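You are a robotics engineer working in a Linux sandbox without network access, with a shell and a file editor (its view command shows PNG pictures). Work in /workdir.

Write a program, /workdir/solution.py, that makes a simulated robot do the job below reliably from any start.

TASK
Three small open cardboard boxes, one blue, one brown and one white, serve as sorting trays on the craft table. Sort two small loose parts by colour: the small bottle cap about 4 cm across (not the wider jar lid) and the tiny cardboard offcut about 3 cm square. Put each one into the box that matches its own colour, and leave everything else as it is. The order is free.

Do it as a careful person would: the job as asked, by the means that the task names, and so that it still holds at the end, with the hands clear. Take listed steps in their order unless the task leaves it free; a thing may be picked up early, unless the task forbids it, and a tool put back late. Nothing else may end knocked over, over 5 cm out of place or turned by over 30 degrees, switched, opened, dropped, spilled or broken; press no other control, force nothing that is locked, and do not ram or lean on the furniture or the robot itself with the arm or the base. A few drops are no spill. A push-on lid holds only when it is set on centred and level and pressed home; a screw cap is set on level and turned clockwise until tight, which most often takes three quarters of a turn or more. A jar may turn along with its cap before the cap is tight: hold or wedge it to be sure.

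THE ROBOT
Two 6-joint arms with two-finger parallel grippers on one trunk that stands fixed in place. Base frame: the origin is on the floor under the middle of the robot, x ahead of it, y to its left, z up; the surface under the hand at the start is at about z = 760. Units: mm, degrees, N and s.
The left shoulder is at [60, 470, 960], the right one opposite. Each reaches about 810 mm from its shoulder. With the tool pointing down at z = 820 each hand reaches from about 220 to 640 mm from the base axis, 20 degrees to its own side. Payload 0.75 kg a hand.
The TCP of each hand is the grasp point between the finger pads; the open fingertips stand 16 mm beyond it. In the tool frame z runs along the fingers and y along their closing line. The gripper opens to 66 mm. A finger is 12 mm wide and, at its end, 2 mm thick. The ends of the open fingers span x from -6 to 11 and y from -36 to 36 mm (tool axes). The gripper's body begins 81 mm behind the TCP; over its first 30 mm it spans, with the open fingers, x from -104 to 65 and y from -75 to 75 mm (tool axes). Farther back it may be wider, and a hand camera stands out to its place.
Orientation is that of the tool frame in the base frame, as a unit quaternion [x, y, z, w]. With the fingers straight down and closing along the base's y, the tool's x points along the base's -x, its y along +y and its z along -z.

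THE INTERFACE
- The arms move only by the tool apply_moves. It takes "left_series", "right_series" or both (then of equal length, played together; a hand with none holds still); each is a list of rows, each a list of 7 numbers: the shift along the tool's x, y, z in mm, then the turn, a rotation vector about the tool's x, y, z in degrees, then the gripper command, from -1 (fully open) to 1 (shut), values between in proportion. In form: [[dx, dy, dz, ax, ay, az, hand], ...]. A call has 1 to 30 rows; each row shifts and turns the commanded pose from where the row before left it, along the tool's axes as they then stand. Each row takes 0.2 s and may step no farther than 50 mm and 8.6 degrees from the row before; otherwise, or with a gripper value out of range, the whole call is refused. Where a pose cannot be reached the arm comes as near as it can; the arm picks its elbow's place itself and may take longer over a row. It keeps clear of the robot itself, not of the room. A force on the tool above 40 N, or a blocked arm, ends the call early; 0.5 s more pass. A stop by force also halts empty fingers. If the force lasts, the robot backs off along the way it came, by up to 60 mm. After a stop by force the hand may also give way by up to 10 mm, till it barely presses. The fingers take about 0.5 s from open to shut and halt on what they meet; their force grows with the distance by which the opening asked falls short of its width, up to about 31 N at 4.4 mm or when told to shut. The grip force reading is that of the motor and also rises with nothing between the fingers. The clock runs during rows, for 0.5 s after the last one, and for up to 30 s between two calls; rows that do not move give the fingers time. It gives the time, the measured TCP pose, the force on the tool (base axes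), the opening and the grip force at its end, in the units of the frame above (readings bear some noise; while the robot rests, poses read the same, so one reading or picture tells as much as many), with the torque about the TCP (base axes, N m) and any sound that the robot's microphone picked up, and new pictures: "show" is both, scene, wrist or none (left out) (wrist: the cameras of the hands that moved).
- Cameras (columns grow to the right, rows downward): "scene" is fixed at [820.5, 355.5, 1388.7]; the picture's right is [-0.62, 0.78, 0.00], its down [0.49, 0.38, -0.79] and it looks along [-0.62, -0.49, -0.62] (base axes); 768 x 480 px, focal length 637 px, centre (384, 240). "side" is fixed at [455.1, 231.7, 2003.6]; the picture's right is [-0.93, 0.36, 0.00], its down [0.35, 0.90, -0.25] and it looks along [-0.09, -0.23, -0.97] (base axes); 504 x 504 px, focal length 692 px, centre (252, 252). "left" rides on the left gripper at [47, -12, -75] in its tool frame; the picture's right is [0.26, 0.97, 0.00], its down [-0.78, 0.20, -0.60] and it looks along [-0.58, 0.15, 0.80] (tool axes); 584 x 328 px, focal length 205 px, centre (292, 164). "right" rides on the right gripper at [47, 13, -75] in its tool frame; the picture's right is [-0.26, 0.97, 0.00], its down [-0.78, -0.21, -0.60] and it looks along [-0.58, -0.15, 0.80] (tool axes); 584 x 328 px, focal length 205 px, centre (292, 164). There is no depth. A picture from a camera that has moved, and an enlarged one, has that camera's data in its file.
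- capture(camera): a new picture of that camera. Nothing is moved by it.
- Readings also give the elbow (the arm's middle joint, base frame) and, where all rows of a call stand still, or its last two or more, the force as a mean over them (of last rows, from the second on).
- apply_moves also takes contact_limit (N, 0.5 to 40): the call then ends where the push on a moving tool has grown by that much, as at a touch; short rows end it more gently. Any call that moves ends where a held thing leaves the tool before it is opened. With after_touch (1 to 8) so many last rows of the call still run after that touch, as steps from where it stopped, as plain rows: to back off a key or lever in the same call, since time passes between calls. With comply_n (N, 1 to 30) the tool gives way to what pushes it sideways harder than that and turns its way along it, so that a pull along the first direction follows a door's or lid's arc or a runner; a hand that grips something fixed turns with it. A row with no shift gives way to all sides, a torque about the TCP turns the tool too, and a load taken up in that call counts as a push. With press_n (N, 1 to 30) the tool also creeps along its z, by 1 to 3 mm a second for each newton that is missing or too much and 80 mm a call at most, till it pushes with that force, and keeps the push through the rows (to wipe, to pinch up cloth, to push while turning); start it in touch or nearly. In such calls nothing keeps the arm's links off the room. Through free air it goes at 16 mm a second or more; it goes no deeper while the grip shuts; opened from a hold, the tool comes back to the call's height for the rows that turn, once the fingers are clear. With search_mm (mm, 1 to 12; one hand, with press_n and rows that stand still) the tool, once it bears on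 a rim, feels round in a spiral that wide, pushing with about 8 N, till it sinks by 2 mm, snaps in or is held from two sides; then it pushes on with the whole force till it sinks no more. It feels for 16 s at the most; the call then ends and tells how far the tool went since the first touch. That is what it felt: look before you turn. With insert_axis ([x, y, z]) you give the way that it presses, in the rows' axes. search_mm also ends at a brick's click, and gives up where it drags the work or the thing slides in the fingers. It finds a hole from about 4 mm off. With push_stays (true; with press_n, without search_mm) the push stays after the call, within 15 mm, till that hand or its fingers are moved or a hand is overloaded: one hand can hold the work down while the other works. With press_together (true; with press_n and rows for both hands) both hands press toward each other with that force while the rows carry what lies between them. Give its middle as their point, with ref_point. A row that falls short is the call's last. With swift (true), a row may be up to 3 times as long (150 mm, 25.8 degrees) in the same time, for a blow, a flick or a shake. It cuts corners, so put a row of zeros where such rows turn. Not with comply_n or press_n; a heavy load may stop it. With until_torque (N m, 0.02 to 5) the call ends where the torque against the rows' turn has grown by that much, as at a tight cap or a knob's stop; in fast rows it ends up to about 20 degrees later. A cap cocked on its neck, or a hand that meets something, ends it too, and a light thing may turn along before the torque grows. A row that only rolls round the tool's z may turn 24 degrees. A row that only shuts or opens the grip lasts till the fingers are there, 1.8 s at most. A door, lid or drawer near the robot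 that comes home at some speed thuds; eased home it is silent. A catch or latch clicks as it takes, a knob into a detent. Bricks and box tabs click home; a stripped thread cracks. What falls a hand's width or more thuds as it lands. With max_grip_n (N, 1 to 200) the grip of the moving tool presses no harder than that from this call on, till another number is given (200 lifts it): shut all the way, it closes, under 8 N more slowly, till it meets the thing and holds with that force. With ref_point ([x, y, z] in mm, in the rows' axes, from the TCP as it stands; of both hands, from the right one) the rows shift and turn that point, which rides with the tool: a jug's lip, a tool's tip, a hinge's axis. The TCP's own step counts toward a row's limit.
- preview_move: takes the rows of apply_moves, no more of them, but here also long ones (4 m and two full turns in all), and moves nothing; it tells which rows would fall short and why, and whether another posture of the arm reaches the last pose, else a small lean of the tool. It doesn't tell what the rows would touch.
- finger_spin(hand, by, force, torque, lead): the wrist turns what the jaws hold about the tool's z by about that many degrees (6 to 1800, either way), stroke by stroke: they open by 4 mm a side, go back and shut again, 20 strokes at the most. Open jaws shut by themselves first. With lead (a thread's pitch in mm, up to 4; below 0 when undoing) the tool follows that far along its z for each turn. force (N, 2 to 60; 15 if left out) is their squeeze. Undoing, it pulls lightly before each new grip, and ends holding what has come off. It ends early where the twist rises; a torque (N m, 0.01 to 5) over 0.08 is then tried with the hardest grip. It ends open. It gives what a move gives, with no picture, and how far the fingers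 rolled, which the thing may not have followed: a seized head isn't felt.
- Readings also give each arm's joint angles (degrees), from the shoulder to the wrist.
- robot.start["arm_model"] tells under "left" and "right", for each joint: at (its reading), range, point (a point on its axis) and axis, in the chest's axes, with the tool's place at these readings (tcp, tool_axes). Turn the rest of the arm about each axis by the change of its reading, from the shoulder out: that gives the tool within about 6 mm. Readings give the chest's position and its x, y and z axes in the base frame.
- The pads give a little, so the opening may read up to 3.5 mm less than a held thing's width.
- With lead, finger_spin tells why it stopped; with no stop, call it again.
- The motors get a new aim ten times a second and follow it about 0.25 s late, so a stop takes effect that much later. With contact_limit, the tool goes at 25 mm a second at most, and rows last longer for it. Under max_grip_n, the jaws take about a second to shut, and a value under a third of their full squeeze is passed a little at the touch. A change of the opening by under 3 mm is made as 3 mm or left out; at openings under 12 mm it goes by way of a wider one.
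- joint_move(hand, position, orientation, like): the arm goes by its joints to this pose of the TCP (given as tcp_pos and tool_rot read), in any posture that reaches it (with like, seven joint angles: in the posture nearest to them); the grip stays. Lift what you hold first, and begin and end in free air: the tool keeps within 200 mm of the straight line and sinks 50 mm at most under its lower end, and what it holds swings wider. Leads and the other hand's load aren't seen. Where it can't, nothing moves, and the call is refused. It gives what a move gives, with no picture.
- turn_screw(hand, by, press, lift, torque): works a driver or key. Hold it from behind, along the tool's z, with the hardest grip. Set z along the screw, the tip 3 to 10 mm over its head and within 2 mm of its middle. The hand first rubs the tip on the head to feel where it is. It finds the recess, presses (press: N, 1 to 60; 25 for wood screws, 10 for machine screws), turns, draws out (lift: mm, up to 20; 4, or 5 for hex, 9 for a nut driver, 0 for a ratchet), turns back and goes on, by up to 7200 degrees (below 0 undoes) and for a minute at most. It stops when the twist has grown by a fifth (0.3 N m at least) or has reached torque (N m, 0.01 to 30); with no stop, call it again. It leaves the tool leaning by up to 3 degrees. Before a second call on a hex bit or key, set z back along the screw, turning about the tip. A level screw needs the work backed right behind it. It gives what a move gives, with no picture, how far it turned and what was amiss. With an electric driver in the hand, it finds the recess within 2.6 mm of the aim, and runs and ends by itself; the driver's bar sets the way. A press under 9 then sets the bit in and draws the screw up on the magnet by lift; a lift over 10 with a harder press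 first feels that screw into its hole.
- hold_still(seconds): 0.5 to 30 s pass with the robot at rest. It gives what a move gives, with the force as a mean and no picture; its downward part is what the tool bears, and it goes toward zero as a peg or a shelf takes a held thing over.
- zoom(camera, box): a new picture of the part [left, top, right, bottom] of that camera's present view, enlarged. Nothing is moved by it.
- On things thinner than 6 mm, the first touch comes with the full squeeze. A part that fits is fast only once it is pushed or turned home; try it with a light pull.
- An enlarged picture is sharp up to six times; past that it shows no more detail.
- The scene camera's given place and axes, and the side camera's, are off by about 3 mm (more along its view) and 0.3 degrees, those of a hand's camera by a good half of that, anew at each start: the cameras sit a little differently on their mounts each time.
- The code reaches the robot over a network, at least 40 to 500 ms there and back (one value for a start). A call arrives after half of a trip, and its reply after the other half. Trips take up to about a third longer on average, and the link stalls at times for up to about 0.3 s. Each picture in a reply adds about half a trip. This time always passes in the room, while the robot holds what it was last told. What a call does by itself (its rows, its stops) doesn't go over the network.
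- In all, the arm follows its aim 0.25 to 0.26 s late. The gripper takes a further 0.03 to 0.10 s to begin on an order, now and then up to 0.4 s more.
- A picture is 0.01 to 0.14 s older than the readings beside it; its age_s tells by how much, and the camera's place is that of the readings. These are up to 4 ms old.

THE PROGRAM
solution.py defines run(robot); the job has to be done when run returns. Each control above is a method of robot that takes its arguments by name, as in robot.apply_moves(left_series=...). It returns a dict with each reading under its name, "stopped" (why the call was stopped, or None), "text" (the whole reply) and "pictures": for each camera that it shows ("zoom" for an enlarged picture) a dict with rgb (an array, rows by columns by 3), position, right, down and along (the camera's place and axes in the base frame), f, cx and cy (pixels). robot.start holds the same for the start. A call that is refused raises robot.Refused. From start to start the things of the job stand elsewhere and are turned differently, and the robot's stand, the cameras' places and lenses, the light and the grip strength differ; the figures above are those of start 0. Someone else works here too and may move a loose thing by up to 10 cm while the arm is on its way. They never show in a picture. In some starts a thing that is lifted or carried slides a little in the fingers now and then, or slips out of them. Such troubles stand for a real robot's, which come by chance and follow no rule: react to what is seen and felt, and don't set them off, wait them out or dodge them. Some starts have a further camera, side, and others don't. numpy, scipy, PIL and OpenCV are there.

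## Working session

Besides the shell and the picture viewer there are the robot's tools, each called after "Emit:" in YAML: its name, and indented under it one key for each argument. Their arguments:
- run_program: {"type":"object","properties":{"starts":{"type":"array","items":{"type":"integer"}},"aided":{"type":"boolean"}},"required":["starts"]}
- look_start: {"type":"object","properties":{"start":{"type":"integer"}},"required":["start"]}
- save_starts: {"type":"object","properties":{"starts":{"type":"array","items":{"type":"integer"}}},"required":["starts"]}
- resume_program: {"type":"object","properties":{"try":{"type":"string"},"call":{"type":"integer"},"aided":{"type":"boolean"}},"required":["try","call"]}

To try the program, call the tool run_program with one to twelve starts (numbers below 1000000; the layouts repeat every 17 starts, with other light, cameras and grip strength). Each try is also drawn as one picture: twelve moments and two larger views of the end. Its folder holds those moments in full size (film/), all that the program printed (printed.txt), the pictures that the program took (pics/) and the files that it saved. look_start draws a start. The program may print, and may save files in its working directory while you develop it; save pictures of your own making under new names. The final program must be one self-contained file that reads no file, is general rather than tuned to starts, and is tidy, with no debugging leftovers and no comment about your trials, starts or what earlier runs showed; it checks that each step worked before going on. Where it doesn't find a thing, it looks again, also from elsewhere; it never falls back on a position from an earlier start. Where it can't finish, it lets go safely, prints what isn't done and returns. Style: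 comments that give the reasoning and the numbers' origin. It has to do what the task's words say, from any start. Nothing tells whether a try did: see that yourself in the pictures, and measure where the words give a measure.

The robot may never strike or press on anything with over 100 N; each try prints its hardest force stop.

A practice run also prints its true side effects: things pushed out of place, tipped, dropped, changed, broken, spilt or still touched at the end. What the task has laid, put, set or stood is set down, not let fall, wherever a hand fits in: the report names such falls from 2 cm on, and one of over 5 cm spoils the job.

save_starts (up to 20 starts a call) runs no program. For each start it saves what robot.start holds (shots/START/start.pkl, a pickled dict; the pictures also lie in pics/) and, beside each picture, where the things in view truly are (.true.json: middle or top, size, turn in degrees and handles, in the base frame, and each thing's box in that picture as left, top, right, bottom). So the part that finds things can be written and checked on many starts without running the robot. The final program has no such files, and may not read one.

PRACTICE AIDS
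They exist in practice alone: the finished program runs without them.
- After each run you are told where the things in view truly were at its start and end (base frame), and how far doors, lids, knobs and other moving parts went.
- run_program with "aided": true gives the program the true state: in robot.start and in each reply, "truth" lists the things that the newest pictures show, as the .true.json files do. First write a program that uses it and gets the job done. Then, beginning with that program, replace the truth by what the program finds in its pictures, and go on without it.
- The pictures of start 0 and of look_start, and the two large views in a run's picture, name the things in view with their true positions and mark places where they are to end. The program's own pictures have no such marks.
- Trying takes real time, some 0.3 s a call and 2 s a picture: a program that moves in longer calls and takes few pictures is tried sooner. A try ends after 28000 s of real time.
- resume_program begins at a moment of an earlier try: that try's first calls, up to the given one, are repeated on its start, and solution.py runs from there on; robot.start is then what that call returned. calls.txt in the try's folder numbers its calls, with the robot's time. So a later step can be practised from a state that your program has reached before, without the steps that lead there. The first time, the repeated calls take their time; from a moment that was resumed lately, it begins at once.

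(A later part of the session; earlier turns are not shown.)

```bash
cd /workdir && cat src/a_*.py src/b_*.py
```

```text
"""Sort the bottle cap and the cardboard offcut into the boxes of their own colour.

The scene camera gives a first map of the boxes and the parts.  The arm readings are some
millimetres and degrees off, so each hand picture is registered on the boxes' edges, which
tells where that hand truly is.  A part is then found again from close by, pinched off the
table, checked, set down on the floor of its box and looked at there.  Whatever fails a
check is searched for and done again.  Units: mm, degrees, N; base frame unless noted.
"""
from copy import copy
from dataclasses import dataclass, replace
from functools import cached_property
from itertools import product

import cv2
import numpy as np
from scipy.ndimage import gaussian_filter1d
from scipy.optimize import least_squares
from scipy.spatial.transform import Rotation

TABLE_Z = 760.0             # from the robot's description; the last millimetres are felt
WORK_AREA = (190, 700, -420, 420)   # x and y limits: the table as far as the hands reach
UP = np.array([0.0, 0.0, 1.0])

# Sizes of the things, measured in enlarged pictures.
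BOX_SIZE = {"blue": (100, 80, 50), "brown": (100, 80, 50), "white": (130, 100, 70)}
WALL = 3.2                  # thickness of the boxes' walls and floors; the rims are half round
PART_SIZE = {"offcut": (28.5, 28.5, 4), "cap": (34, 34, 16)}    # the offcut's mean sides
# Their outlines, in half sizes.  The offcut is cut askew: both pairs of its edges spread by 11
# degrees toward its one sharp corner, which lies at 45 degrees to its yaw.
OUTLINE = {"box": [[1, -1], [1, 1], [-1, 1], [-1, -1]],
           "offcut": [[0.83, -1.03], [1.14, 1.14], [-1.03, 0.83], [-0.95, -0.95]],
           "cap": [[np.cos(angle), np.sin(angle)] for angle in np.radians(range(0, 360, 15))]}
# The flat offcut goes first: should the cap then slip onto it, it can still be grasped.
PART_COLOUR = {"offcut": "brown", "cap": "blue"}

# The gripper, in tool axes.  The fingers are wedges; their slopes were measured side-on.
TIP = np.array([3.5, 0.0, 16.0])    # the middle between the two fingertips
FULL_OPENING = 66.0
GRIP_FORCE = 15.0           # half the full squeeze; less can't drag the tips over the table
RELEASE_SPARE = 7.0         # opening beyond the part's width: the pads give up to 3.5 of it

CRUISE_Z = TABLE_Z + 105    # fingertips in transit: 35 over the tallest box
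LOOK_Z = TABLE_Z + 180      # from here a hand's camera takes in a whole box
BOX_FIT = 0.55              # a box that is well fitted has 0.6 to 1 of its edges in place
SURE = 0.4                  # a part in plain view scores 0.5 to 1, look-alikes less than this


def turn(vector):
    """Rotation matrix of a rotation vector in degrees."""
    return Rotation.from_rotvec(vector, degrees=True).as_matrix()


def turn_vector(matrix):
    return Rotation.from_matrix(matrix).as_rotvec(degrees=True)


def wrapped(angles):
    return (angles + 180) % 360 - 180


def unit(vector):
    return vector / max(np.linalg.norm(vector), 1e-9)


def ramp(value, low, high):
    return np.clip((value - low) / (high - low), 0, 1)


def finger_section(height, opening):
    """Corners (tool axes) of both fingers' cross-sections this far behind their tips."""
    back, front = -2 - 0.33 * height, 9 + 0.24 * height + np.clip(0.4 * (height - 50), 0, 6)
    inner = opening / 2 + 0.08 * height
    outer = opening / 2 + min(2 + 0.42 * height, 27)
    return np.array([[[x, side * y, TIP[2] - height] for x in (back, front) for y in (inner, outer)]
                     for side in (-1, 1)])


@dataclass
class Thing:
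    """An upright prism: a box or one of the parts.  `foot` is the height it stands at."""
    name: str
    colour: str
    size: tuple
    xy: np.ndarray = None
    yaw: float = 0.0
    foot: float = TABLE_Z
    score: float = 0.0      # how well the picture agreed with it, up to 1

    @property
    def top(self):
        return self.foot + self.size[2]

    def point(self, z):
        return np.array([*self.xy, z])

    def ring(self, z, inset=0.0):
        """The corners of the footprint, anticlockwise, at height z."""
        flat = OUTLINE[self.name] * (np.array(self.size[:2]) / 2 - inset) @ turn(UP * self.yaw)[:2, :2].T
        return np.column_stack([flat + self.xy, np.full(len(flat), z)])

    def corners(self, inset=0.0):
        return np.vstack([self.ring(self.foot, inset), self.ring(self.top - inset, inset)])

    def is_near(self, other):
        """Whether two sightings of a part are of one place, within the cameras' errors."""
        return other is not None and np.linalg.norm(self.xy - other.xy) < 20

    def turned_from(self, other):
        """By how much a box is turned against the other; half a turn leaves it the same."""
        return wrapped(2 * (self.yaw - other.yaw)) / 2

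    def agrees_with(self, other):
        """Whether a box stands as the other does, within the cameras' errors."""
        return np.linalg.norm(self.xy - other.xy) < 12 and abs(self.turned_from(other)) < 4

    def outside(self, points):
        """Level distance of points from the footprint's outline; below 0 within it."""
        x, y = points[..., 0] - self.xy[0], points[..., 1] - self.xy[1]
        cos, sin = np.cos(np.radians(self.yaw)), np.sin(np.radians(self.yaw))
        along, across = abs(cos * x + sin * y) - self.size[0] / 2, abs(cos * y - sin * x) - self.size[1] / 2
        past_corner = np.minimum(along, across) > 0
        return np.where(past_corner, np.sqrt(along ** 2 + across ** 2), np.maximum(along, across))


# ---------------------------------------------------------------------------- seeing

class View:
    """A picture with its camera's pose, and how much each pixel has of each box colour.

    `hiding` is the robot's parts in front of the camera, each as the points of its hull.
    """

    def __init__(self, picture, hiding):
        self.position = np.array(picture["position"], float)
        self.axes = np.array([picture[key] for key in ("right", "down", "along")], float)
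        self.focal = picture["f"]
        self.centre = np.array([picture["cx"], picture["cy"]]) - 0.5    # as array indices
        self.rgb = picture["rgb"].astype(np.float32)
        self.free = np.ones(self.rgb.shape[:2], np.float32)             # 0 where hidden
        for points in hiding:
            if np.min((points - self.position) @ self.axes[2]) > 0:     # else beside the lens
                self.paint(self.free, points, 0)
        self.free = cv2.erode(self.free, np.ones((7, 7)))
        self.classify()

    def classify(self):
        """Colours are log ratios against the table, so light and colour cast drop out.

        Against it, brown card has 0.16 more of `yellow` (a ratio that shade leaves alone),
        blue things have 0.8 more of `blue`, and white or grey ones 0.3.
        """
        red, green, blue = cv2.GaussianBlur(np.log(self.rgb + 8), (0, 0), 0.8).transpose(2, 0, 1)
        tones = np.dstack([(red + green + blue) / 3, 2 * green - red - blue, blue - red])
        clipped = ramp(np.exp(red) - 8, 242, 252)       # overexposed wood turns yellow
        x, y = self.on_plane(np.dstack(np.mgrid[:red.shape[0], :red.shape[1]][::-1]), TABLE_Z)
        table = tones[(x > 280) & (x < 700) & (abs(y) < 400) & (self.free > 0) & (clipped < 0.5)]
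        if len(table) < 500:
            table = tones.reshape(-1, 3)
        bright = table[table[:, 0] >= np.median(table[:, 0])]
        light, yellow, blue = (tones - np.median(bright, axis=0)).transpose(2, 0, 1)
        self.colour = {
            "blue": ramp(blue, 0.3, 0.6) * ramp(light, -2.3, -1.8),
            "brown": ramp(yellow, 0.04, 0.12) * ramp(blue, 0.1, -0.05) * (1 - clipped),
            "white": ramp(blue, 0.0, 0.15) * ramp(blue, 0.7, 0.55) * ramp(light, -1.6, -1.2),
        }
        self.light = light
        self.bare = (1 - np.max(list(self.colour.values()), axis=0)) * ramp(light, -0.9, -0.6)
        self.robot = (light < -1.1) & (blue > 0.1) & (blue < 0.55)      # dark and grey
        self.edge_tones = np.dstack([light, 2 * yellow, blue])          # of like grain

    def project(self, points):
        local = (points - self.position) @ self.axes.T
        return self.centre + self.focal * local[..., :2] / np.maximum(local[..., 2:], 1)

    def on_plane(self, pixels, z):
        """x and y of the points at height z that these pixels show."""
        rays = (pixels - self.centre) / self.focal @ self.axes[:2] + self.axes[2]
        reach = (z - self.position[2]) / np.minimum(rays[..., 2], -1e-3)
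        return self.position[0] + reach * rays[..., 0], self.position[1] + reach * rays[..., 1]

    def paint(self, image, points, value):
        hull = cv2.convexHull(np.round(self.project(points) * 8).astype(np.int32))
        cv2.fillConvexPoly(image, hull, value, shift=3)

    def sample(self, image, pixels):
        """The image's values at the pixels; 0 outside of it."""
        rows = pixels.reshape(-1, *pixels.shape[-2:]).astype(np.float32)
        values = cv2.remap(image, rows[..., 0], rows[..., 1], cv2.INTER_LINEAR)
        return values.reshape(pixels.shape[:-1] + image.shape[2:])

    def plan(self, area, z, grid):
        """A grid over the area at height z, and its pixels: to redraw the picture from above."""
        xy = np.dstack(np.meshgrid(np.arange(*area[:2], grid), np.arange(*area[2:], grid)))
        return xy, self.project(np.dstack([xy, np.full(xy.shape[:2], z)]))

    def moved(self, rotation, shift, pivot):
        """The same picture with its camera turned about the pivot and shifted."""
        other = copy(self)
        other.axes = self.axes @ rotation.T
        other.position = pivot + rotation @ (self.position - pivot) + shift
        return other

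    def clear_of(self, things):
        """Mask of the pixels that show neither the robot nor one of these things."""
        mask = self.free * ~self.robot
        for thing in things:
            self.paint(mask, thing.corners(inset=-1.5), 0)
        return mask


def around(xy, radius):
    return xy[0] - radius, xy[0] + radius, xy[1] - radius, xy[1] + radius


def stencil(points, half):
    """The filled hull of points (in cells from the middle), in a square of 2 * half + 1 cells."""
    fine = np.zeros((8 * half + 4,) * 2, np.float32)
    hull = cv2.convexHull(np.round((points + half) * 4 + 1.5).astype(np.int32))
    cv2.fillConvexPoly(fine, hull, 1)
    return cv2.resize(fine, None, fx=0.25, fy=0.25, interpolation=cv2.INTER_AREA)


def correlate(image, kernel):
    return cv2.filter2D(image, -1, kernel, borderType=cv2.BORDER_CONSTANT)


def search_box(view, box, area, yaws=range(0, 180, 5), spread=None):
    """The best place for the box: edges along its rim, and its colour within rim and foot.

    With a `spread`, places that far from where the box stands count for less.
    """
    grid = 2.5
    half = int(np.hypot(*box.size[:2]) / 2 / grid) + 3
    area = np.add(area, np.array([-1, 1, -1, 1]) * half * grid)
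    xy, pixels = view.plan(area, box.top, grid)
    seen = view.sample(view.free, pixels)
    layers = np.dstack([view.colour[box.colour] * view.free, view.free])
    layers = np.dstack([view.sample(layers, view.plan(area, z, grid)[1]) for z in (box.top, box.foot)])
    weight = np.exp(-0.5 * np.sum((xy - box.xy) ** 2, axis=2) / spread ** 2) if spread else 1
    tones = cv2.GaussianBlur(view.sample(view.edge_tones, pixels), (0, 0), 0.7)
    dy, dx = np.gradient(tones, axis=(0, 1)) * (cv2.erode(seen, np.ones((5, 5))) > 0.99)[..., None]
    xx, yy, xy2 = (dx * dx).sum(axis=2), (dy * dy).sum(axis=2), 2 * (dx * dy).sum(axis=2)
    best = replace(box, score=0.0)
    for yaw in yaws:
        axes = turn(UP * yaw)[:2, :2].astype(np.float32)
        slope = [np.sqrt(np.abs(c * c * xx + c * s * xy2 + s * s * yy)) for c, s in axes.T]
        rim = replace(box, xy=np.zeros(2), yaw=yaw).ring(0, WALL / 2)[:, :2] / grid
        edges = 0
        for k in (0, 1):
            side = stencil(np.vstack([rim[k:k + 2] + axes[:, k] * d for d in (-0.7, 0.7)]), half)
            sides = side + side[::-1, ::-1]
            contrast = ramp(slope[k] - slope[1 - k], 0, 0.07)
            edges = edges + correlate(contrast, sides / sides.sum()) / 2
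        inside = stencil(rim, half)
        shares = correlate(layers, inside / inside.sum())
        fill = np.min(shares[..., ::2] / (shares[..., 1::2] + 0.05), axis=2)
        score = (edges * fill * weight)[half:-half, half:-half]
        peak = np.unravel_index(score.argmax(), score.shape)
        if score[peak] > best.score:
            best = replace(box, xy=xy[half:, half:][peak], yaw=float(yaw), score=float(score[peak]))
    return best


def match_outline(view, part, evidence, clear, radius):
    """Slide the part's outline over the evidence (0 to 1 a pixel) around where it stands.

    Evidence inside the outline counts for a place, its lack against it, and so does evidence
    just outside: that rules out the larger jar lid and card pieces.  Hidden pixels don't
    count, but some of the surroundings have to be in sight.
    """
    grid, band = 0.75, 8.0
    shrink = (view.position[2] - part.top) / (view.position[2] - part.foot)
    slant = (part.xy - view.position[:2]) * (shrink - 1)        # where its foot appears
    half = int((np.hypot(*part.size[:2]) / 2 + np.abs(slant).max() + band) / grid) + 1
    xy, pixels = view.plan(around(part.xy, radius + half * grid), part.top, grid)
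    seen, present = view.sample(clear, pixels), view.sample(evidence * clear, pixels)
    disc = cv2.getStructuringElement(cv2.MORPH_ELLIPSE, (2 * int(band / grid) + 1,) * 2)
    best = replace(part, score=0.0)
    for yaw in [0] if part.name == "cap" else range(0, 360, 4):
        top = replace(part, yaw=yaw).ring(0)[:, :2] - part.xy
        inside = stencil(np.vstack([top, top * shrink + slant]) / grid, half)
        outside = cv2.dilate(inside, disc) - inside
        score = (correlate(present, 2 * inside - 1.5 * outside) - correlate(seen, inside)) / inside.sum()
        score *= ramp(correlate(seen, outside) / outside.sum(), 0.1, 0.4)
        score = score[half:-half, half:-half]
        peak = np.unravel_index(score.argmax(), score.shape)
        if score[peak] > best.score:
            best = replace(part, xy=xy[half:, half:][peak], yaw=float(yaw), score=float(score[peak]))
    return best


def search_table(view, part, clear, area):
    """The best match for the part in the area; its outline is tried at the likeliest blobs."""
    grid, width = 2.0, part.size[0]
    evidence = ramp(cv2.GaussianBlur(view.colour[part.colour], (0, 0), 0.7), 0.1, 0.7)    # despeckled
    xy, pixels = view.plan(area, part.top, grid)
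    present = view.sample(evidence * clear, pixels)
    middle, surroundings = (cv2.GaussianBlur(present, (0, 0), sigma / grid, borderType=cv2.BORDER_CONSTANT)
                            for sigma in (0.25 * width, 0.7 * width))
    blobs = middle - surroundings
    best = replace(part, score=0.0)
    for _ in range(6):
        peak = np.unravel_index(blobs.argmax(), blobs.shape)
        if blobs[peak] < 0.15:
            break
        match = match_outline(view, replace(part, xy=xy[peak]), evidence, clear, width / 2)
        best = max(best, match, key=lambda thing: thing.score)
        blobs[np.linalg.norm(xy - xy[peak], axis=2) < width] = 0
    return best


def search_floor(view, part, box):
    """The best match for the part on the box's floor, by a sharp change all round its outline.

    In a box of its own colour it shows only as lighter than the floor; in another one the cap
    is bluer and the offcut less blue.  Outline without an edge counts against a place, so
    the corner of a shadow, which gives two sides, scores nothing.
    """
    part = replace(part, foot=box.foot + WALL, score=0.0)
    blueness = view.edge_tones[..., 2]
    tone = view.light if part.colour == box.colour else blueness if part.colour == "blue" else -blueness
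    opening = np.zeros_like(view.free)
    view.paint(opening, box.ring(box.top, WALL), 1)
    xy, pixels = view.plan(around(box.xy, max(box.size) * 0.65), part.top, 1.0)
    seen = cv2.erode(view.sample(opening * view.free, pixels), np.ones((5, 5))) > 0.99
    dy, dx = np.gradient(cv2.GaussianBlur(view.sample(tone, pixels), (0, 0), 1.0)) * seen
    leeway = cv2.getStructuringElement(cv2.MORPH_ELLIPSE, (3, 3) if part.name == "cap" else (5, 5))
    fits = box.outside(xy) < -part.size[0] / 2
    best = part
    for yaw in [0] if part.name == "cap" else range(0, 360, 6):
        ring, score = replace(part, xy=np.zeros(2), yaw=yaw).ring(0)[:, :2], 0
        for a, b in zip(ring, np.roll(ring, -1, axis=0)):
            inward = -(a + b) / np.linalg.norm(a + b)
            rise = cv2.dilate(ramp(inward[0] * dx + inward[1] * dy, 0.03, 0.08), leeway)
            side = stencil(np.array([a + 0.1 * (b - a), b + 0.1 * (a - b), (a + b) / 2 + inward]), 24)
            score += (2 * correlate(rise, side / side.sum()) - 1) * fits / len(ring)
        peak = np.unravel_index(score.argmax(), score.shape)
        if score[peak] > best.score:
            best = replace(part, xy=xy[peak], yaw=float(yaw), score=float(score[peak]))
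    return best


def box_edges(box, eye):
    """The edges of a box from this eye point: pieces (n, 2, 3), and the way to each one's twin.

    These are the far side of each round rim, the foot of each wall that faces the eye, and
    the two upright edges of the outline.  A rim's twin edge is its near shoulder, where it
    turns into the darker wall; either of the two may be the stronger.
    """
    rim, foot = box.ring(box.top - WALL / 2, WALL / 2), box.ring(box.foot)
    along = np.roll(foot, -1, axis=0) - foot
    along /= np.linalg.norm(along, axis=1, keepdims=True)
    outward = np.cross(along, UP)
    facing = np.sum(outward * (eye - foot), axis=1) > 0
    edges = []
    for i in range(4):
        ends, near = [i, (i + 1) % 4], 1 if facing[i] else -1
        far = np.cross(along[i], eye - rim[i])
        far *= -near * WALL / 2 / np.linalg.norm(far)
        shoulder = WALL / 2 * (0.87 * near * outward[i] + 0.5 * UP)
        edges.append((rim[ends] + far, shoulder - far, 5))
        if facing[i]:
            edges.append((foot[ends], np.zeros(3), 4))
        if facing[i] != facing[i - 1]:
            edges.append((np.array([foot[i], foot[i] + UP * box.size[2]]), np.zeros(3), 2))
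    pieces, twins = [], []
    for (a, b), twin, count in edges:
        points = a + np.linspace(0.08, 0.92, count + 1)[:, None] * (b - a)
        pieces += zip(points[:-1], points[1:])
        twins += [twin] * count
    return np.array(pieces), np.array(twins)


def find_edges(view, box, others, reach):
    """Look for each piece of the box's edges within `reach` pixels of where it should be.

    Gives the middles of the pieces that were found (in the box's own axes), their pixels and
    their normals in the picture; and, for all the pieces, whether they are in sight.
    """
    clear = view.free.copy()
    for other in others:
        if np.linalg.norm(other.xy - view.position[:2]) < np.linalg.norm(box.xy - view.position[:2]):
            view.paint(clear, other.corners(), 0)
    pieces, twins = box_edges(box, view.position)
    a, b = view.project(pieces[:, 0]), view.project(pieces[:, 1])
    normal = (b - a)[:, ::-1] * [1, -1] / np.maximum(np.linalg.norm(b - a, axis=1, keepdims=True), 1e-6)
    offsets = np.arange(-reach, reach + 0.1, 0.25)
    lines = pieces[:, :1] + np.linspace(0, 1, 7)[:, None] * np.diff(pieces, axis=1)
    # At a rim, the colour changes on its far side only; the twin is a change of light alone.
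    is_rim = np.any(twins, axis=1)[:, None, None]
    strength, in_sight = 0, True
    for line, weights in ((lines, [1, 3, 3]), (lines + twins[:, None], [1, 0, 0])):
        pixels = view.project(line)[:, :, None] + offsets[:, None] * normal[:, None, None]
        profile = view.sample(view.edge_tones, pixels).mean(axis=1)
        slope = gaussian_filter1d(profile, 2, axis=1, order=1, mode="nearest") / 0.25
        # Logs draw a blurred edge toward its dark side; weighting by brightness draws it back.
        slope *= np.where(is_rim, weights, 1) * np.exp(0.5 * profile[..., :1])
        strength += np.linalg.norm(slope, axis=2) ** 0.5 / 2    # two faint edges beat one strong
        in_sight &= view.sample(clear, pixels).min(axis=(1, 2)) > 0.99
    peak = (strength * np.exp(-0.15 * (offsets / reach) ** 2)).argmax(axis=1)
    good = in_sight & (strength.max(axis=1) ** 2 > 0.02)        # above the pictures' grain
    middle = pieces.mean(axis=1)
    found = view.project(middle) + offsets[peak, None] * normal
    own = (middle - box.point(0)) @ turn(UP * box.yaw)
    return own[good], found[good], normal[good], in_sight


def fit_boxes(view, boxes, known=None, pivot=np.zeros(3), doubt=None):
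    """Pull the boxes' edges onto the picture's edges, by moving the boxes and the camera.

    `doubt` is the covariance of the camera's turn about the pivot and of its shift; without
    it the camera is fixed.  A box keeps within about 2 mm and 1 degree of its place in
    `known`, if it has one there.  Gives the fitted boxes, and the camera's turn, shift and
    remaining doubt.  A box's score is the share of its edges in sight (taken as at least 40 %
    of all) that lie within a pixel or, from close by, a millimetre.
    """
    known = known or {}
    slack = np.zeros((6, 6)) if doubt is None else np.linalg.cholesky(doubt)

    def unpack(x):
        spin, shift = np.split(slack @ x[:6], 2)
        placed = [replace(box, xy=box.xy + d[:2], yaw=box.yaw + d[2])
                  for box, d in zip(boxes, x[6:].reshape(-1, 3))]
        return view.moved(turn(spin), shift, pivot), placed

    def misfits(camera, placed):
        return [np.sum((camera.project(box.point(0) + own @ turn(UP * box.yaw).T) - found) * normal, axis=1)
                for box, (own, found, normal, _) in zip(placed, edges)]

    def cost(x):
        """Edges scatter by 0.6 pixels; the pieces of one edge err alike, so each counts half.

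        Large misfits count less than squared: an edge may be a wrong one, a box may be nudged.
        """
        camera, placed = unpack(x)
        pixels = np.concatenate(misfits(camera, placed)) / 0.6
        strays = np.ravel([[*(box.xy - known[box.colour].xy) / 2, box.turned_from(known[box.colour])]
                           for box in placed if box.colour in known])
        return np.concatenate([0.5 * pixels / (1 + pixels ** 2) ** 0.4,
                               strays / (1 + strays ** 2 / 2) ** 0.25, x[:6], x[6:] / 30])

    x = np.zeros(6 + 3 * len(boxes))
    for reach in (6, 4, 3, 3):
        camera, placed = unpack(x)
        edges = [find_edges(camera, box, placed, reach) for box in placed]
        fit = least_squares(cost, x, max_nfev=20)
        x = fit.x
    camera, placed = unpack(x)
    for box, misfit, (*_, in_sight) in zip(placed, misfits(camera, placed), edges):
        tolerance = max(1, view.focal / np.linalg.norm(box.point(box.top) - view.position))
        box.score = np.sum(np.abs(misfit) < tolerance) / max(in_sight.sum(), 0.4 * len(in_sight))
    spin, shift = np.split(slack @ x[:6], 2)
    return placed, turn(spin), shift, slack @ np.linalg.inv(fit.jac.T @ fit.jac)[:6, :6] @ slack.T


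def find_box(view, colour, area):
    """The box of this colour within the area, or None.

    The scores of the search and of the fit add up to 1.35 or more for a box in plain view,
    and to less than 1.2 for look-alikes, such as a drawer or the gap between two shadows.
    """
    found = search_box(view, Thing("box", colour, BOX_SIZE[colour]), area)
    if found.score < 0.35:
        return None
    box = fit_boxes(view, [found])[0][0]
    return box if box.score > max(BOX_FIT, 1.2 - found.score) else None
```

```bash
cd /workdir && cat src/c_*.py src/d_*.py
```

```text
# ---------------------------------------------------------------------------- moving

SHOULDER = {"left": np.array([60.0, 470.0, 960.0]), "right": np.array([60.0, -470.0, 960.0])}
UPPER_ARM, FOREARM, WRIST_TO_TCP = 306.0, 300.0, 200.0      # from robot.start["arm_model"]
# Nearer to the straight arm (606), the elbow's friction reads as a force that stops a move.
REACH = 580.0
# How far a joint's command has to lead it before it moves, upward and downward in angle, as
# measured in slow moves.  Only 70 % of it is taken up ahead, so as never to overshoot.
SLACK = np.array([[0.18, 0.65, 0.5, 0.35, 0.3, 0.25], [-0.18, -2.1, -0.45, -0.35, -0.3, -0.25]])
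LEAD = 0.7 * SLACK
# The readings' error about and along x, y, z: its usual size ("some millimetres and 2 to 6
# degrees", plus the scene camera's), and its change from one picture's posture to the next.
FIRST_DOUBT = np.array([2.5, 2.5, 4.0, 9.0, 9.0, 4.0])
ADDED_DOUBT = np.array([0.4, 0.4, 0.4, 4.0, 4.0, 2.0])
# About half of a hand camera's error in height is that of its mount, which the tips don't share.
TIPS_SHARE = np.array([1.0, 1.0, 0.5])
POINTING_DOWN = np.diag([-1.0, 1.0, -1.0])


class Setback(Exception):
    """A step did not work out; the part is then looked for anew."""


@dataclass
class Pose:
    """The middle between the fingertips, and yaw, pitch and roll from pointing straight down."""
    tip: np.ndarray
    angles: np.ndarray

    @cached_property
    def axes(self):
        return Rotation.from_euler("ZYX", self.angles, degrees=True).as_matrix() @ POINTING_DOWN

    def place(self, points):
        """Base coordinates of points that are given in the tool's axes."""
        return self.tip + (points - TIP) @ self.axes.T

    def raised_to(self, z):
        """This pose drawn back along the fingers until their tips are at height z."""
        along = self.axes[:, 2]
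        return Pose(self.tip + along * (z - self.tip[2]) / along[2], self.angles)


def joints_of(tcp, axes, shoulder):
    """Waist, shoulder, elbow and the three wrist angles for a pose of the TCP."""
    x, y, z = tcp - WRIST_TO_TCP * axes[:, 2] - shoulder
    cosine = (x * x + y * y + z * z - UPPER_ARM ** 2 - FOREARM ** 2) / (2 * UPPER_ARM * FOREARM)
    elbow = np.arccos(np.clip(cosine, -1, 1))
    fold = np.arctan2(FOREARM * np.sin(elbow), UPPER_ARM + FOREARM * np.cos(elbow))
    lift = np.arctan2(np.hypot(x, y), z) - fold
    waist = np.arctan2(y, x)
    wrist = Rotation.from_euler("ZY", [waist, lift + elbow]).inv() * Rotation.from_matrix(axes)
    return np.degrees([waist, lift, elbow, *wrist.as_euler("ZYZ")])


def tcp_of(joints, shoulder):
    """The inverse of joints_of."""
    upper = Rotation.from_euler("ZY", joints[:2], degrees=True)
    fore = upper * Rotation.from_euler("Y", joints[2], degrees=True)
    axes = (fore * Rotation.from_euler("ZYZ", joints[3:], degrees=True)).as_matrix()
    return shoulder + upper.apply(UP * UPPER_ARM) + fore.apply(UP * FOREARM) + WRIST_TO_TCP * axes[:, 2], axes


class Arm:
    """One arm, moved by true poses: it allows for the readings' error and the joints' slack."""

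    def __init__(self, robot, side):
        self.robot, self.side, self.shoulder = robot, side, SHOULDER[side]
        self.outward = np.sign(self.shoulder[1])
        self.reply = robot.start
        self.command = self.reading()       # rows add up on the command, not on the reading
        self.heading = np.zeros(6)          # the way in which each joint has no slack left
        self.mid_yaw = -55.0 * self.outward     # the hand's yaw in the middle of the wrist's range
        self.grip = -1.0
        self.twist, self.offset = np.eye(3), np.zeros(3)    # from the read TCP to the true one
        self.doubt = np.diag(FIRST_DOUBT ** 2)              # covariance of that turn and shift
        self.registered = False             # whether a picture of a box has borne them out
        self.load = None                    # corners of the held part, in the tool's axes
        self.failed = []                    # the hand's angles at its setbacks

    def read(self, name):
        return np.array(self.reply[f"{self.side}_{name}"], float)

    def reading(self):
        return self.read("tcp_pos"), Rotation.from_quat(self.read("tool_rot")).as_matrix()

    @property
    def pose(self):
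        tcp, axes = self.reading()
        axes = self.twist @ axes
        angles = Rotation.from_matrix(axes @ POINTING_DOWN).as_euler("ZYX", degrees=True)
        angles[0] = self.mid_yaw + wrapped(angles[0] - self.mid_yaw)
        return Pose(tcp + self.offset * TIPS_SHARE + axes @ TIP, angles)

    def correct(self, rotation, shift, doubt):
        """Take over what a picture told about its camera's place."""
        self.twist, self.offset = rotation @ self.twist, self.offset + shift
        self.doubt, self.registered = doubt + np.diag(ADDED_DOUBT ** 2), True

    def distrust(self):
        """After a setback: prefer other attitudes, and find out anew where the hand truly is."""
        self.failed.append(self.pose.angles)
        self.doubt, self.registered = np.diag(FIRST_DOUBT ** 2), False

    def as_read(self, pose):
        return pose.place(np.zeros(3)) - self.offset * TIPS_SHARE, self.twist.T @ pose.axes

    def stretch(self, pose):
        """Distance from the shoulder to the wrist; the pose may hold many tips at once."""
        tcp, axes = self.as_read(pose)
        return np.linalg.norm(tcp - WRIST_TO_TCP * axes[:, 2] - self.shoulder, axis=-1)

    def can_turn_to(self, pose):
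        """Whether the wrist stays 10 degrees off its stops at 175, and off being straight."""
        twist, bend, roll = joints_of(*self.as_read(pose), self.shoulder)[3:]
        return abs(twist) < 90 and bend > 10 and abs(roll) < 165

    def joints(self):
        return joints_of(*self.reading(), self.shoulder)

    def lead(self):
        return wrapped(joints_of(*self.command, self.shoulder) - self.joints())

    def send(self, commands, rest=1, **options):
        """Run through commanded poses, in rows well within the limits of 50 mm and 8.6 degrees."""
        rows, last, self.heading = [], self.command, np.zeros(6)
        for tcp, axes in commands:
            shift, spin = tcp - last[0], turn_vector(last[1].T @ axes)
            count = int(max(np.linalg.norm(shift) / 45, np.linalg.norm(spin) / 8.4)) + 1
            rows += [[*(last[1] @ turn(spin * i / count)).T @ shift / count, *spin / count, self.grip]
                     for i in range(count)]
            last = tcp, axes
        rows = np.array(rows + [[0] * 6 + [self.grip]] * rest, float).tolist()
        for first in range(0, len(rows), 30):
            self.reply = self.robot.apply_moves(**{f"{self.side}_series": rows[first:first + 30]}, **options)
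            if self.reply["stopped"]:
                self.command = self.reading()       # a stop puts the command there
                raise Setback(self.reply["stopped"])
        self.command = last

    def move(self, goal, step=25.0):
        """Go straight to the pose.  A joint that starts or turns back is first given its slack."""
        start, joints = self.pose, self.joints()
        # Summed rows drift by millimetres, but the command can't be beyond the joints' slack.
        lead = np.clip(self.lead(), SLACK[1], SLACK[0])
        self.command = tcp_of(joints + lead, self.shoulder)
        shift, spin = goal.tip - start.tip, goal.angles - start.angles
        count = int(max(np.linalg.norm(shift) / step, np.abs(spin).max() / 7)) + 1
        commands, aim, heading = [], joints, self.heading
        for share in np.arange(1, count + 1) / count:
            waypoint = Pose(start.tip + share * shift, start.angles + share * spin)
            change = wrapped(joints_of(*self.as_read(waypoint), self.shoulder) - aim)
            way = np.where(np.abs(change) * count > 0.1, np.sign(change), heading)
            lead = np.where((way > 0) & (heading <= 0), np.maximum(lead, LEAD[0]), lead)
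            lead = np.where((way < 0) & (heading >= 0), np.minimum(lead, LEAD[1]), lead)
            if not commands:
                commands.append(tcp_of(aim + lead, self.shoulder))
            aim, heading = aim + change, way
            commands.append(tcp_of(aim + lead, self.shoulder))
        self.send(commands)
        # A joint that ran faster than about a degree a row coasts on into its slack.
        self.heading = heading * (np.abs(change) < 1.2) * (heading * wrapped(self.joints() - joints) > 0.1)

    def miss(self, goal):
        """How far the tips are off the line along the goal's fingers."""
        return np.linalg.norm(goal.raised_to(self.pose.tip[2]).tip - self.pose.tip)

    def is_over(self, goal):
        """Whether the goal is near enough to the fingers' line to go on down to it."""
        return self.miss(goal) < 12 and np.abs(self.pose.angles - goal.angles).max() < 9

    def settle(self, goal, tolerance=1.5, step=25.0):
        """Move, and correct till the readings agree; the height matters less than the line."""
        for _ in range(4):
            self.move(goal, step)
            if self.miss(goal) < tolerance and abs(self.pose.tip[2] - goal.tip[2]) < 3 * tolerance:
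                return
        if np.linalg.norm(self.pose.tip - goal.tip) > 12:
            raise Setback(f"the {self.side} hand does not get to {np.round(goal.tip)}")

    def rise(self):
        """Back out along the fingers, the way they came in, to above all the boxes."""
        if self.pose.tip[2] < CRUISE_Z - 12:
            self.settle(self.pose.raised_to(CRUISE_Z), tolerance=4, step=8)

    def travel(self, goal):
        self.rise()
        self.settle(goal, tolerance=3)

    def lower(self, goal, beyond=0.0):
        """Creep along the fingers to the goal or a little beyond; tell whether they were stopped.

        Friction drowns a light touch in the force reading, but the tips then stall while
        their command goes on; each millimetre of that presses with 1.5 to 3 N.  Steering is
        kept to a fifth of a step, as more turns the shoulder back, which looks like a stall.
        """
        stalled = 0.0
        for _ in range(40):
            pose = self.pose
            left = pose.tip[2] - goal.tip[2]
            step = min(np.clip(0.4 * left, 2.5, 6), left + beyond)
            if step < 0.8:
                break
            aim = pose.raised_to(pose.tip[2] - step).tip
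            aside = goal.raised_to(aim[2]).tip - aim
            self.move(Pose(aim + unit(aside) * min(np.linalg.norm(aside), 0.2 * step), pose.angles), step=1.5)
            short = self.pose.tip[2] - aim[2]
            stalled = stalled + short if short > 0.4 * step else 0.0
            if stalled > (3.5 if left < 6 else 7):
                self.send([(self.command[0] + UP * stalled, self.command[1])])      # ease off
                return True
        return False

    def open_to(self, width):
        self.grip, self.load = float(np.clip(1 - 2 * width / FULL_OPENING, -1, 1)), None
        self.send([], rest=3)

    def shut(self):
        self.grip = 1.0
        self.send([], rest=7, max_grip_n=GRIP_FORCE)

    def is_holding(self):
        """Shut fingers stay apart by at least the cap's height and at most the offcut's diagonal."""
        return self.grip == 1 and 12 < self.read("width") < 43

    def park(self):
        """Wait at the arm's own side, out of the other hand's way.

        A load is kept low, as it might slip.  An empty hand is drawn in over the stand where it
        would be within 18 degrees of the scene camera's line of sight to the table.
        """
        goal = Pose(np.array([300.0, 370.0 * self.outward, 1050.0]), np.zeros(3))
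        eye = np.array(self.robot.start["pictures"]["scene"]["position"])
        middle = np.array([np.mean(WORK_AREA[:2]), np.mean(WORK_AREA[2:]), TABLE_Z])
        if self.load is not None:
            goal.tip[2] = CRUISE_Z
        elif unit(goal.tip + 100 * UP - eye) @ unit(middle - eye) > np.cos(np.radians(18)):
            goal.tip[:2] = 130, 290 * self.outward
        if np.linalg.norm(goal.tip - self.pose.tip) > 40:
            self.rise()
            self.move(goal, step=35)

    def links(self):
        """Cubes about as thick as the arm, strung along it: its grey would pass for white card."""
        tcp, axes = self.reading()
        joints = [self.shoulder, self.read("elbow"), tcp - WRIST_TO_TCP * axes[:, 2], tcp - 100 * axes[:, 2]]
        middles = np.linspace(joints[:-1], joints[1:], 12).reshape(-1, 1, 3)
        return middles + list(product((-35, 35), repeat=3))

    def view(self):
        """A new picture of the hand's camera, with the pose corrected as far as that is known."""
        picture = self.robot.capture(camera=self.side)["pictures"][self.side]
        tcp, axes = self.reading()
        sections = [finger_section(height, self.read("width")) for height in (0, 50, 62, 74)]
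        hiding = [finger for pair in zip(sections, sections[1:]) for finger in np.concatenate(pair, axis=1)]
        if self.load is not None:
            hiding.append(self.load + 0.2 * (self.load - self.load.mean(axis=0)))
        return View(picture, [tcp + points @ axes.T for points in hiding]).moved(self.twist, self.offset, tcp)


# ---------------------------------------------------------------------------- planning

ROOM = 7.0          # the gap that a plan seeks: twice what the hand may miss its aim by
WORST_COST = 60     # beyond this the hand would be a centimetre into something
# The slab that carries the arms, with the margin by which the robot keeps clear of it.
STAND = Thing("stand", "black", (370, 1300, 65), np.zeros(2))


def hand_points(opening):
    """Points on the hull around both fingers, and under the body and the camera (tool axes)."""
    points = []
    for height in range(0, 76, 5):
        corners = finger_section(height, opening).reshape(-1, 3)
        low, high = corners.min(axis=0), corners.max(axis=0)
        points += product(np.linspace(low[0], high[0], 3), (low[1], high[1]), [low[2]])
        points += product((low[0], high[0]), np.linspace(low[1], high[1], 7)[1:-1], [low[2]])
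    points += product((-28, 0, 28), np.linspace(-75, 75, 7), [-81])     # the fingers' rail
    points += product((37, 50, 65), (-25, 0, 25), [-63])                # the camera
    points += product((-104, -75, -50), (-30, 0, 30), [-81, -125])      # the housing, also on its way in
    return np.array(points)


def clearance(hand, tips, obstacles, within):
    """For each of the tips' places, the least gap between hand and obstacles, up to ROOM.

    `hand` is points relative to the tips.  They are to stay inside the walls of `within`.
    """
    gaps, middle = np.full(len(tips), ROOM), tips.mean(axis=0)
    margin = ROOM + np.linalg.norm(tips - middle, axis=1).max()
    for thing in obstacles:
        def gap(points):
            level = -thing.outside(points) - WALL if thing is within else thing.outside(points)
            return np.maximum(level, points[..., 2] - thing.top)

        near = hand[(gap(middle + hand) < margin) & (middle[2] + hand[:, 2] < thing.top + ROOM)]
        gaps = np.minimum(gaps, gap(tips[:, None] + near).min(axis=1, initial=ROOM))
    return gaps


def box_around(part, things):
    return next((thing for thing in things if thing.name == "box" and thing.outside(part.xy) < 0), None)


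@dataclass
class Plan:
    pose: Pose
    opening: float
    cost: float

    def required(self, purpose):
        if self.pose is None:
            raise Setback(f"there is no way to {purpose}")
        return self


def best_plan(arm, options, obstacles, within, load=np.zeros((0, 3))):
    """The cheapest of the options: (cost, opening, angles, tips, the tips' own costs).

    Each millimetre of ROOM that is lacking costs a point.  A nearly straight arm costs too, as
    do turning the hand (which keeps a plan from flipping between equals) and an attitude in
    which this arm has had a setback.  The plan has no pose if no option will do.
    """
    best, hands, present = Plan(None, 0, WORST_COST), {}, arm.pose.angles
    for cost, opening, angles, tips, tip_costs in sorted(options, key=lambda option: option[0]):
        if cost >= best.cost:
            break
        cost += min(0.15 * np.abs(angles - present).max(), 1)
        cost += sum(3 for failed in arm.failed if np.abs(angles - failed).max() < 15)
        poses = Pose(tips, angles)
        back = poses.axes[:, 2] * (CRUISE_Z - tips[0, 2]) / poses.axes[2, 2]
        stretch = np.maximum(arm.stretch(poses), arm.stretch(Pose(tips + back, angles)))
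        costs = cost + tip_costs + 0.1 * np.maximum(stretch - (REACH - 20), 0)
        hopeful = (stretch < REACH) & (costs < best.cost)
        if not hopeful.any() or not arm.can_turn_to(Pose(tips.mean(axis=0), angles)):
            continue
        if opening not in hands:
            hands[opening] = np.vstack([hand_points(opening), load])
        hand = Pose(np.zeros(3), angles).place(hands[opening])
        gaps = clearance(hand, tips[hopeful], [*obstacles, STAND], within)
        costs = costs[hopeful] + ROOM - gaps + 3 * np.maximum(1 - gaps, 0)
        if costs.min() < best.cost:
            best = Plan(Pose(tips[hopeful][costs.argmin()], angles), opening, costs.min())
    return best


def square_yaws(arm, yaw):
    """The four yaws that are square to this one, as the arm counts them."""
    return arm.mid_yaw + wrapped(yaw - arm.mid_yaw + np.arange(0, 360, 90))


def plan_grasp(arm, part, obstacles):
    """Where to pinch the part.  The hand may lean, but both tips stay level with each other.

    They go 5 mm up on the cap, and to the surface for the offcut, which is only 4 mm thick.
    Fingers that lean and point toward the offcut's sharp corner squeeze it out ahead of them as
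    they lift: 8 degrees are safe, 20 hardly ever hold.  The other way it is wedged in deeper.
    """
    if part.name == "cap":
        yaws, pitches, shifts = [(yaw, 0) for yaw in range(-90, 91, 10)], range(-40, 41, 4), np.zeros(1)
    else:
        yaws = list(product(square_yaws(arm, part.yaw), (0, -12, 12)))     # the pinch squares it up
        pitches, shifts = range(-32, 33, 4), np.arange(-6, 7, 2)
    options = []
    for (yaw, skew), pitch, spare in product(yaws, pitches, (24, 18, 12, 8)):
        height = 5 if part.name == "cap" else 0.1 * abs(pitch)      # leaning tips touch with a corner
        tips = part.point(part.foot + height) + np.outer(shifts, turn(UP * yaw)[:, 0])
        cost = 0.15 * abs(pitch) + 0.01 * abs(yaw) + 0.4 * abs(skew) + 0.25 * (24 - spare)
        if part.name == "offcut":
            cost += 1.5 * max(-pitch * np.sign(np.cos(np.radians(yaw - part.yaw - 45))) - 8, 0)
        opening = part.size[0] + spare + 0.5 * abs(skew)
        options.append((cost, opening, np.array([yaw + skew, pitch, 0.0]), tips, 0.3 * abs(shifts)))
    return best_plan(arm, options, obstacles, box_around(part, obstacles))


def plan_release(arm, load, box, obstacles):
    """Where to let go on the box's floor: the opened hand and its load have to fit the walls."""
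    width = np.ptp(load[:, 1])
    shifts = np.array(list(product(range(-27, 28, 3), repeat=2)))
    shifts = shifts[np.linalg.norm(shifts, axis=1) < 28]
    tips_and_load = np.vstack([finger_section(0, width).reshape(-1, 3), load])
    options = []
    for angles in product(square_yaws(arm, box.yaw), range(-40, 41, 4), range(-28, 29, 4)):
        angles = np.array(angles, float)
        hang = Pose(np.zeros(3), angles).place(tips_and_load)[:, 2].min()
        tips = np.column_stack([box.xy + shifts, np.full(len(shifts), box.foot + WALL - hang)])
        cost = 0.1 * np.hypot(angles[1], 1.3 * angles[2]) + 0.005 * abs(angles[0])
        options.append((cost, width + RELEASE_SPARE, angles, tips, 0.04 * np.linalg.norm(shifts, axis=1)))
    return best_plan(arm, options, obstacles, box, load)


def plan_look(arm, xy):
    """A pose at LOOK_Z, leaning no more than it must, with the place in clear view of the camera."""
    outward = xy - arm.shoulder[:2]
    outward /= np.linalg.norm(outward)
    for lean in range(0, 50, 4):
        angles = np.array([0.0, -lean * outward[0], lean * outward[1]])
        pose = Pose(np.array([xy[0] - 15, xy[1], TABLE_Z + 30]), angles).raised_to(LOOK_Z)
        if arm.stretch(pose) < REACH - 15:
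            return Plan(pose, FULL_OPENING, lean + 0.001 * arm.stretch(pose))
    return Plan(None, 0, np.inf)


def load_of(part, pose, width):
    """The part's corners in the axes of a hand that shuts on it: the fingers centre it."""
    load = TIP + (part.corners() - pose.tip) @ pose.axes
    load[:, 1] = (load[:, 1] - load[:, 1].mean()) * width / np.ptp(load[:, 1])
    return load
```

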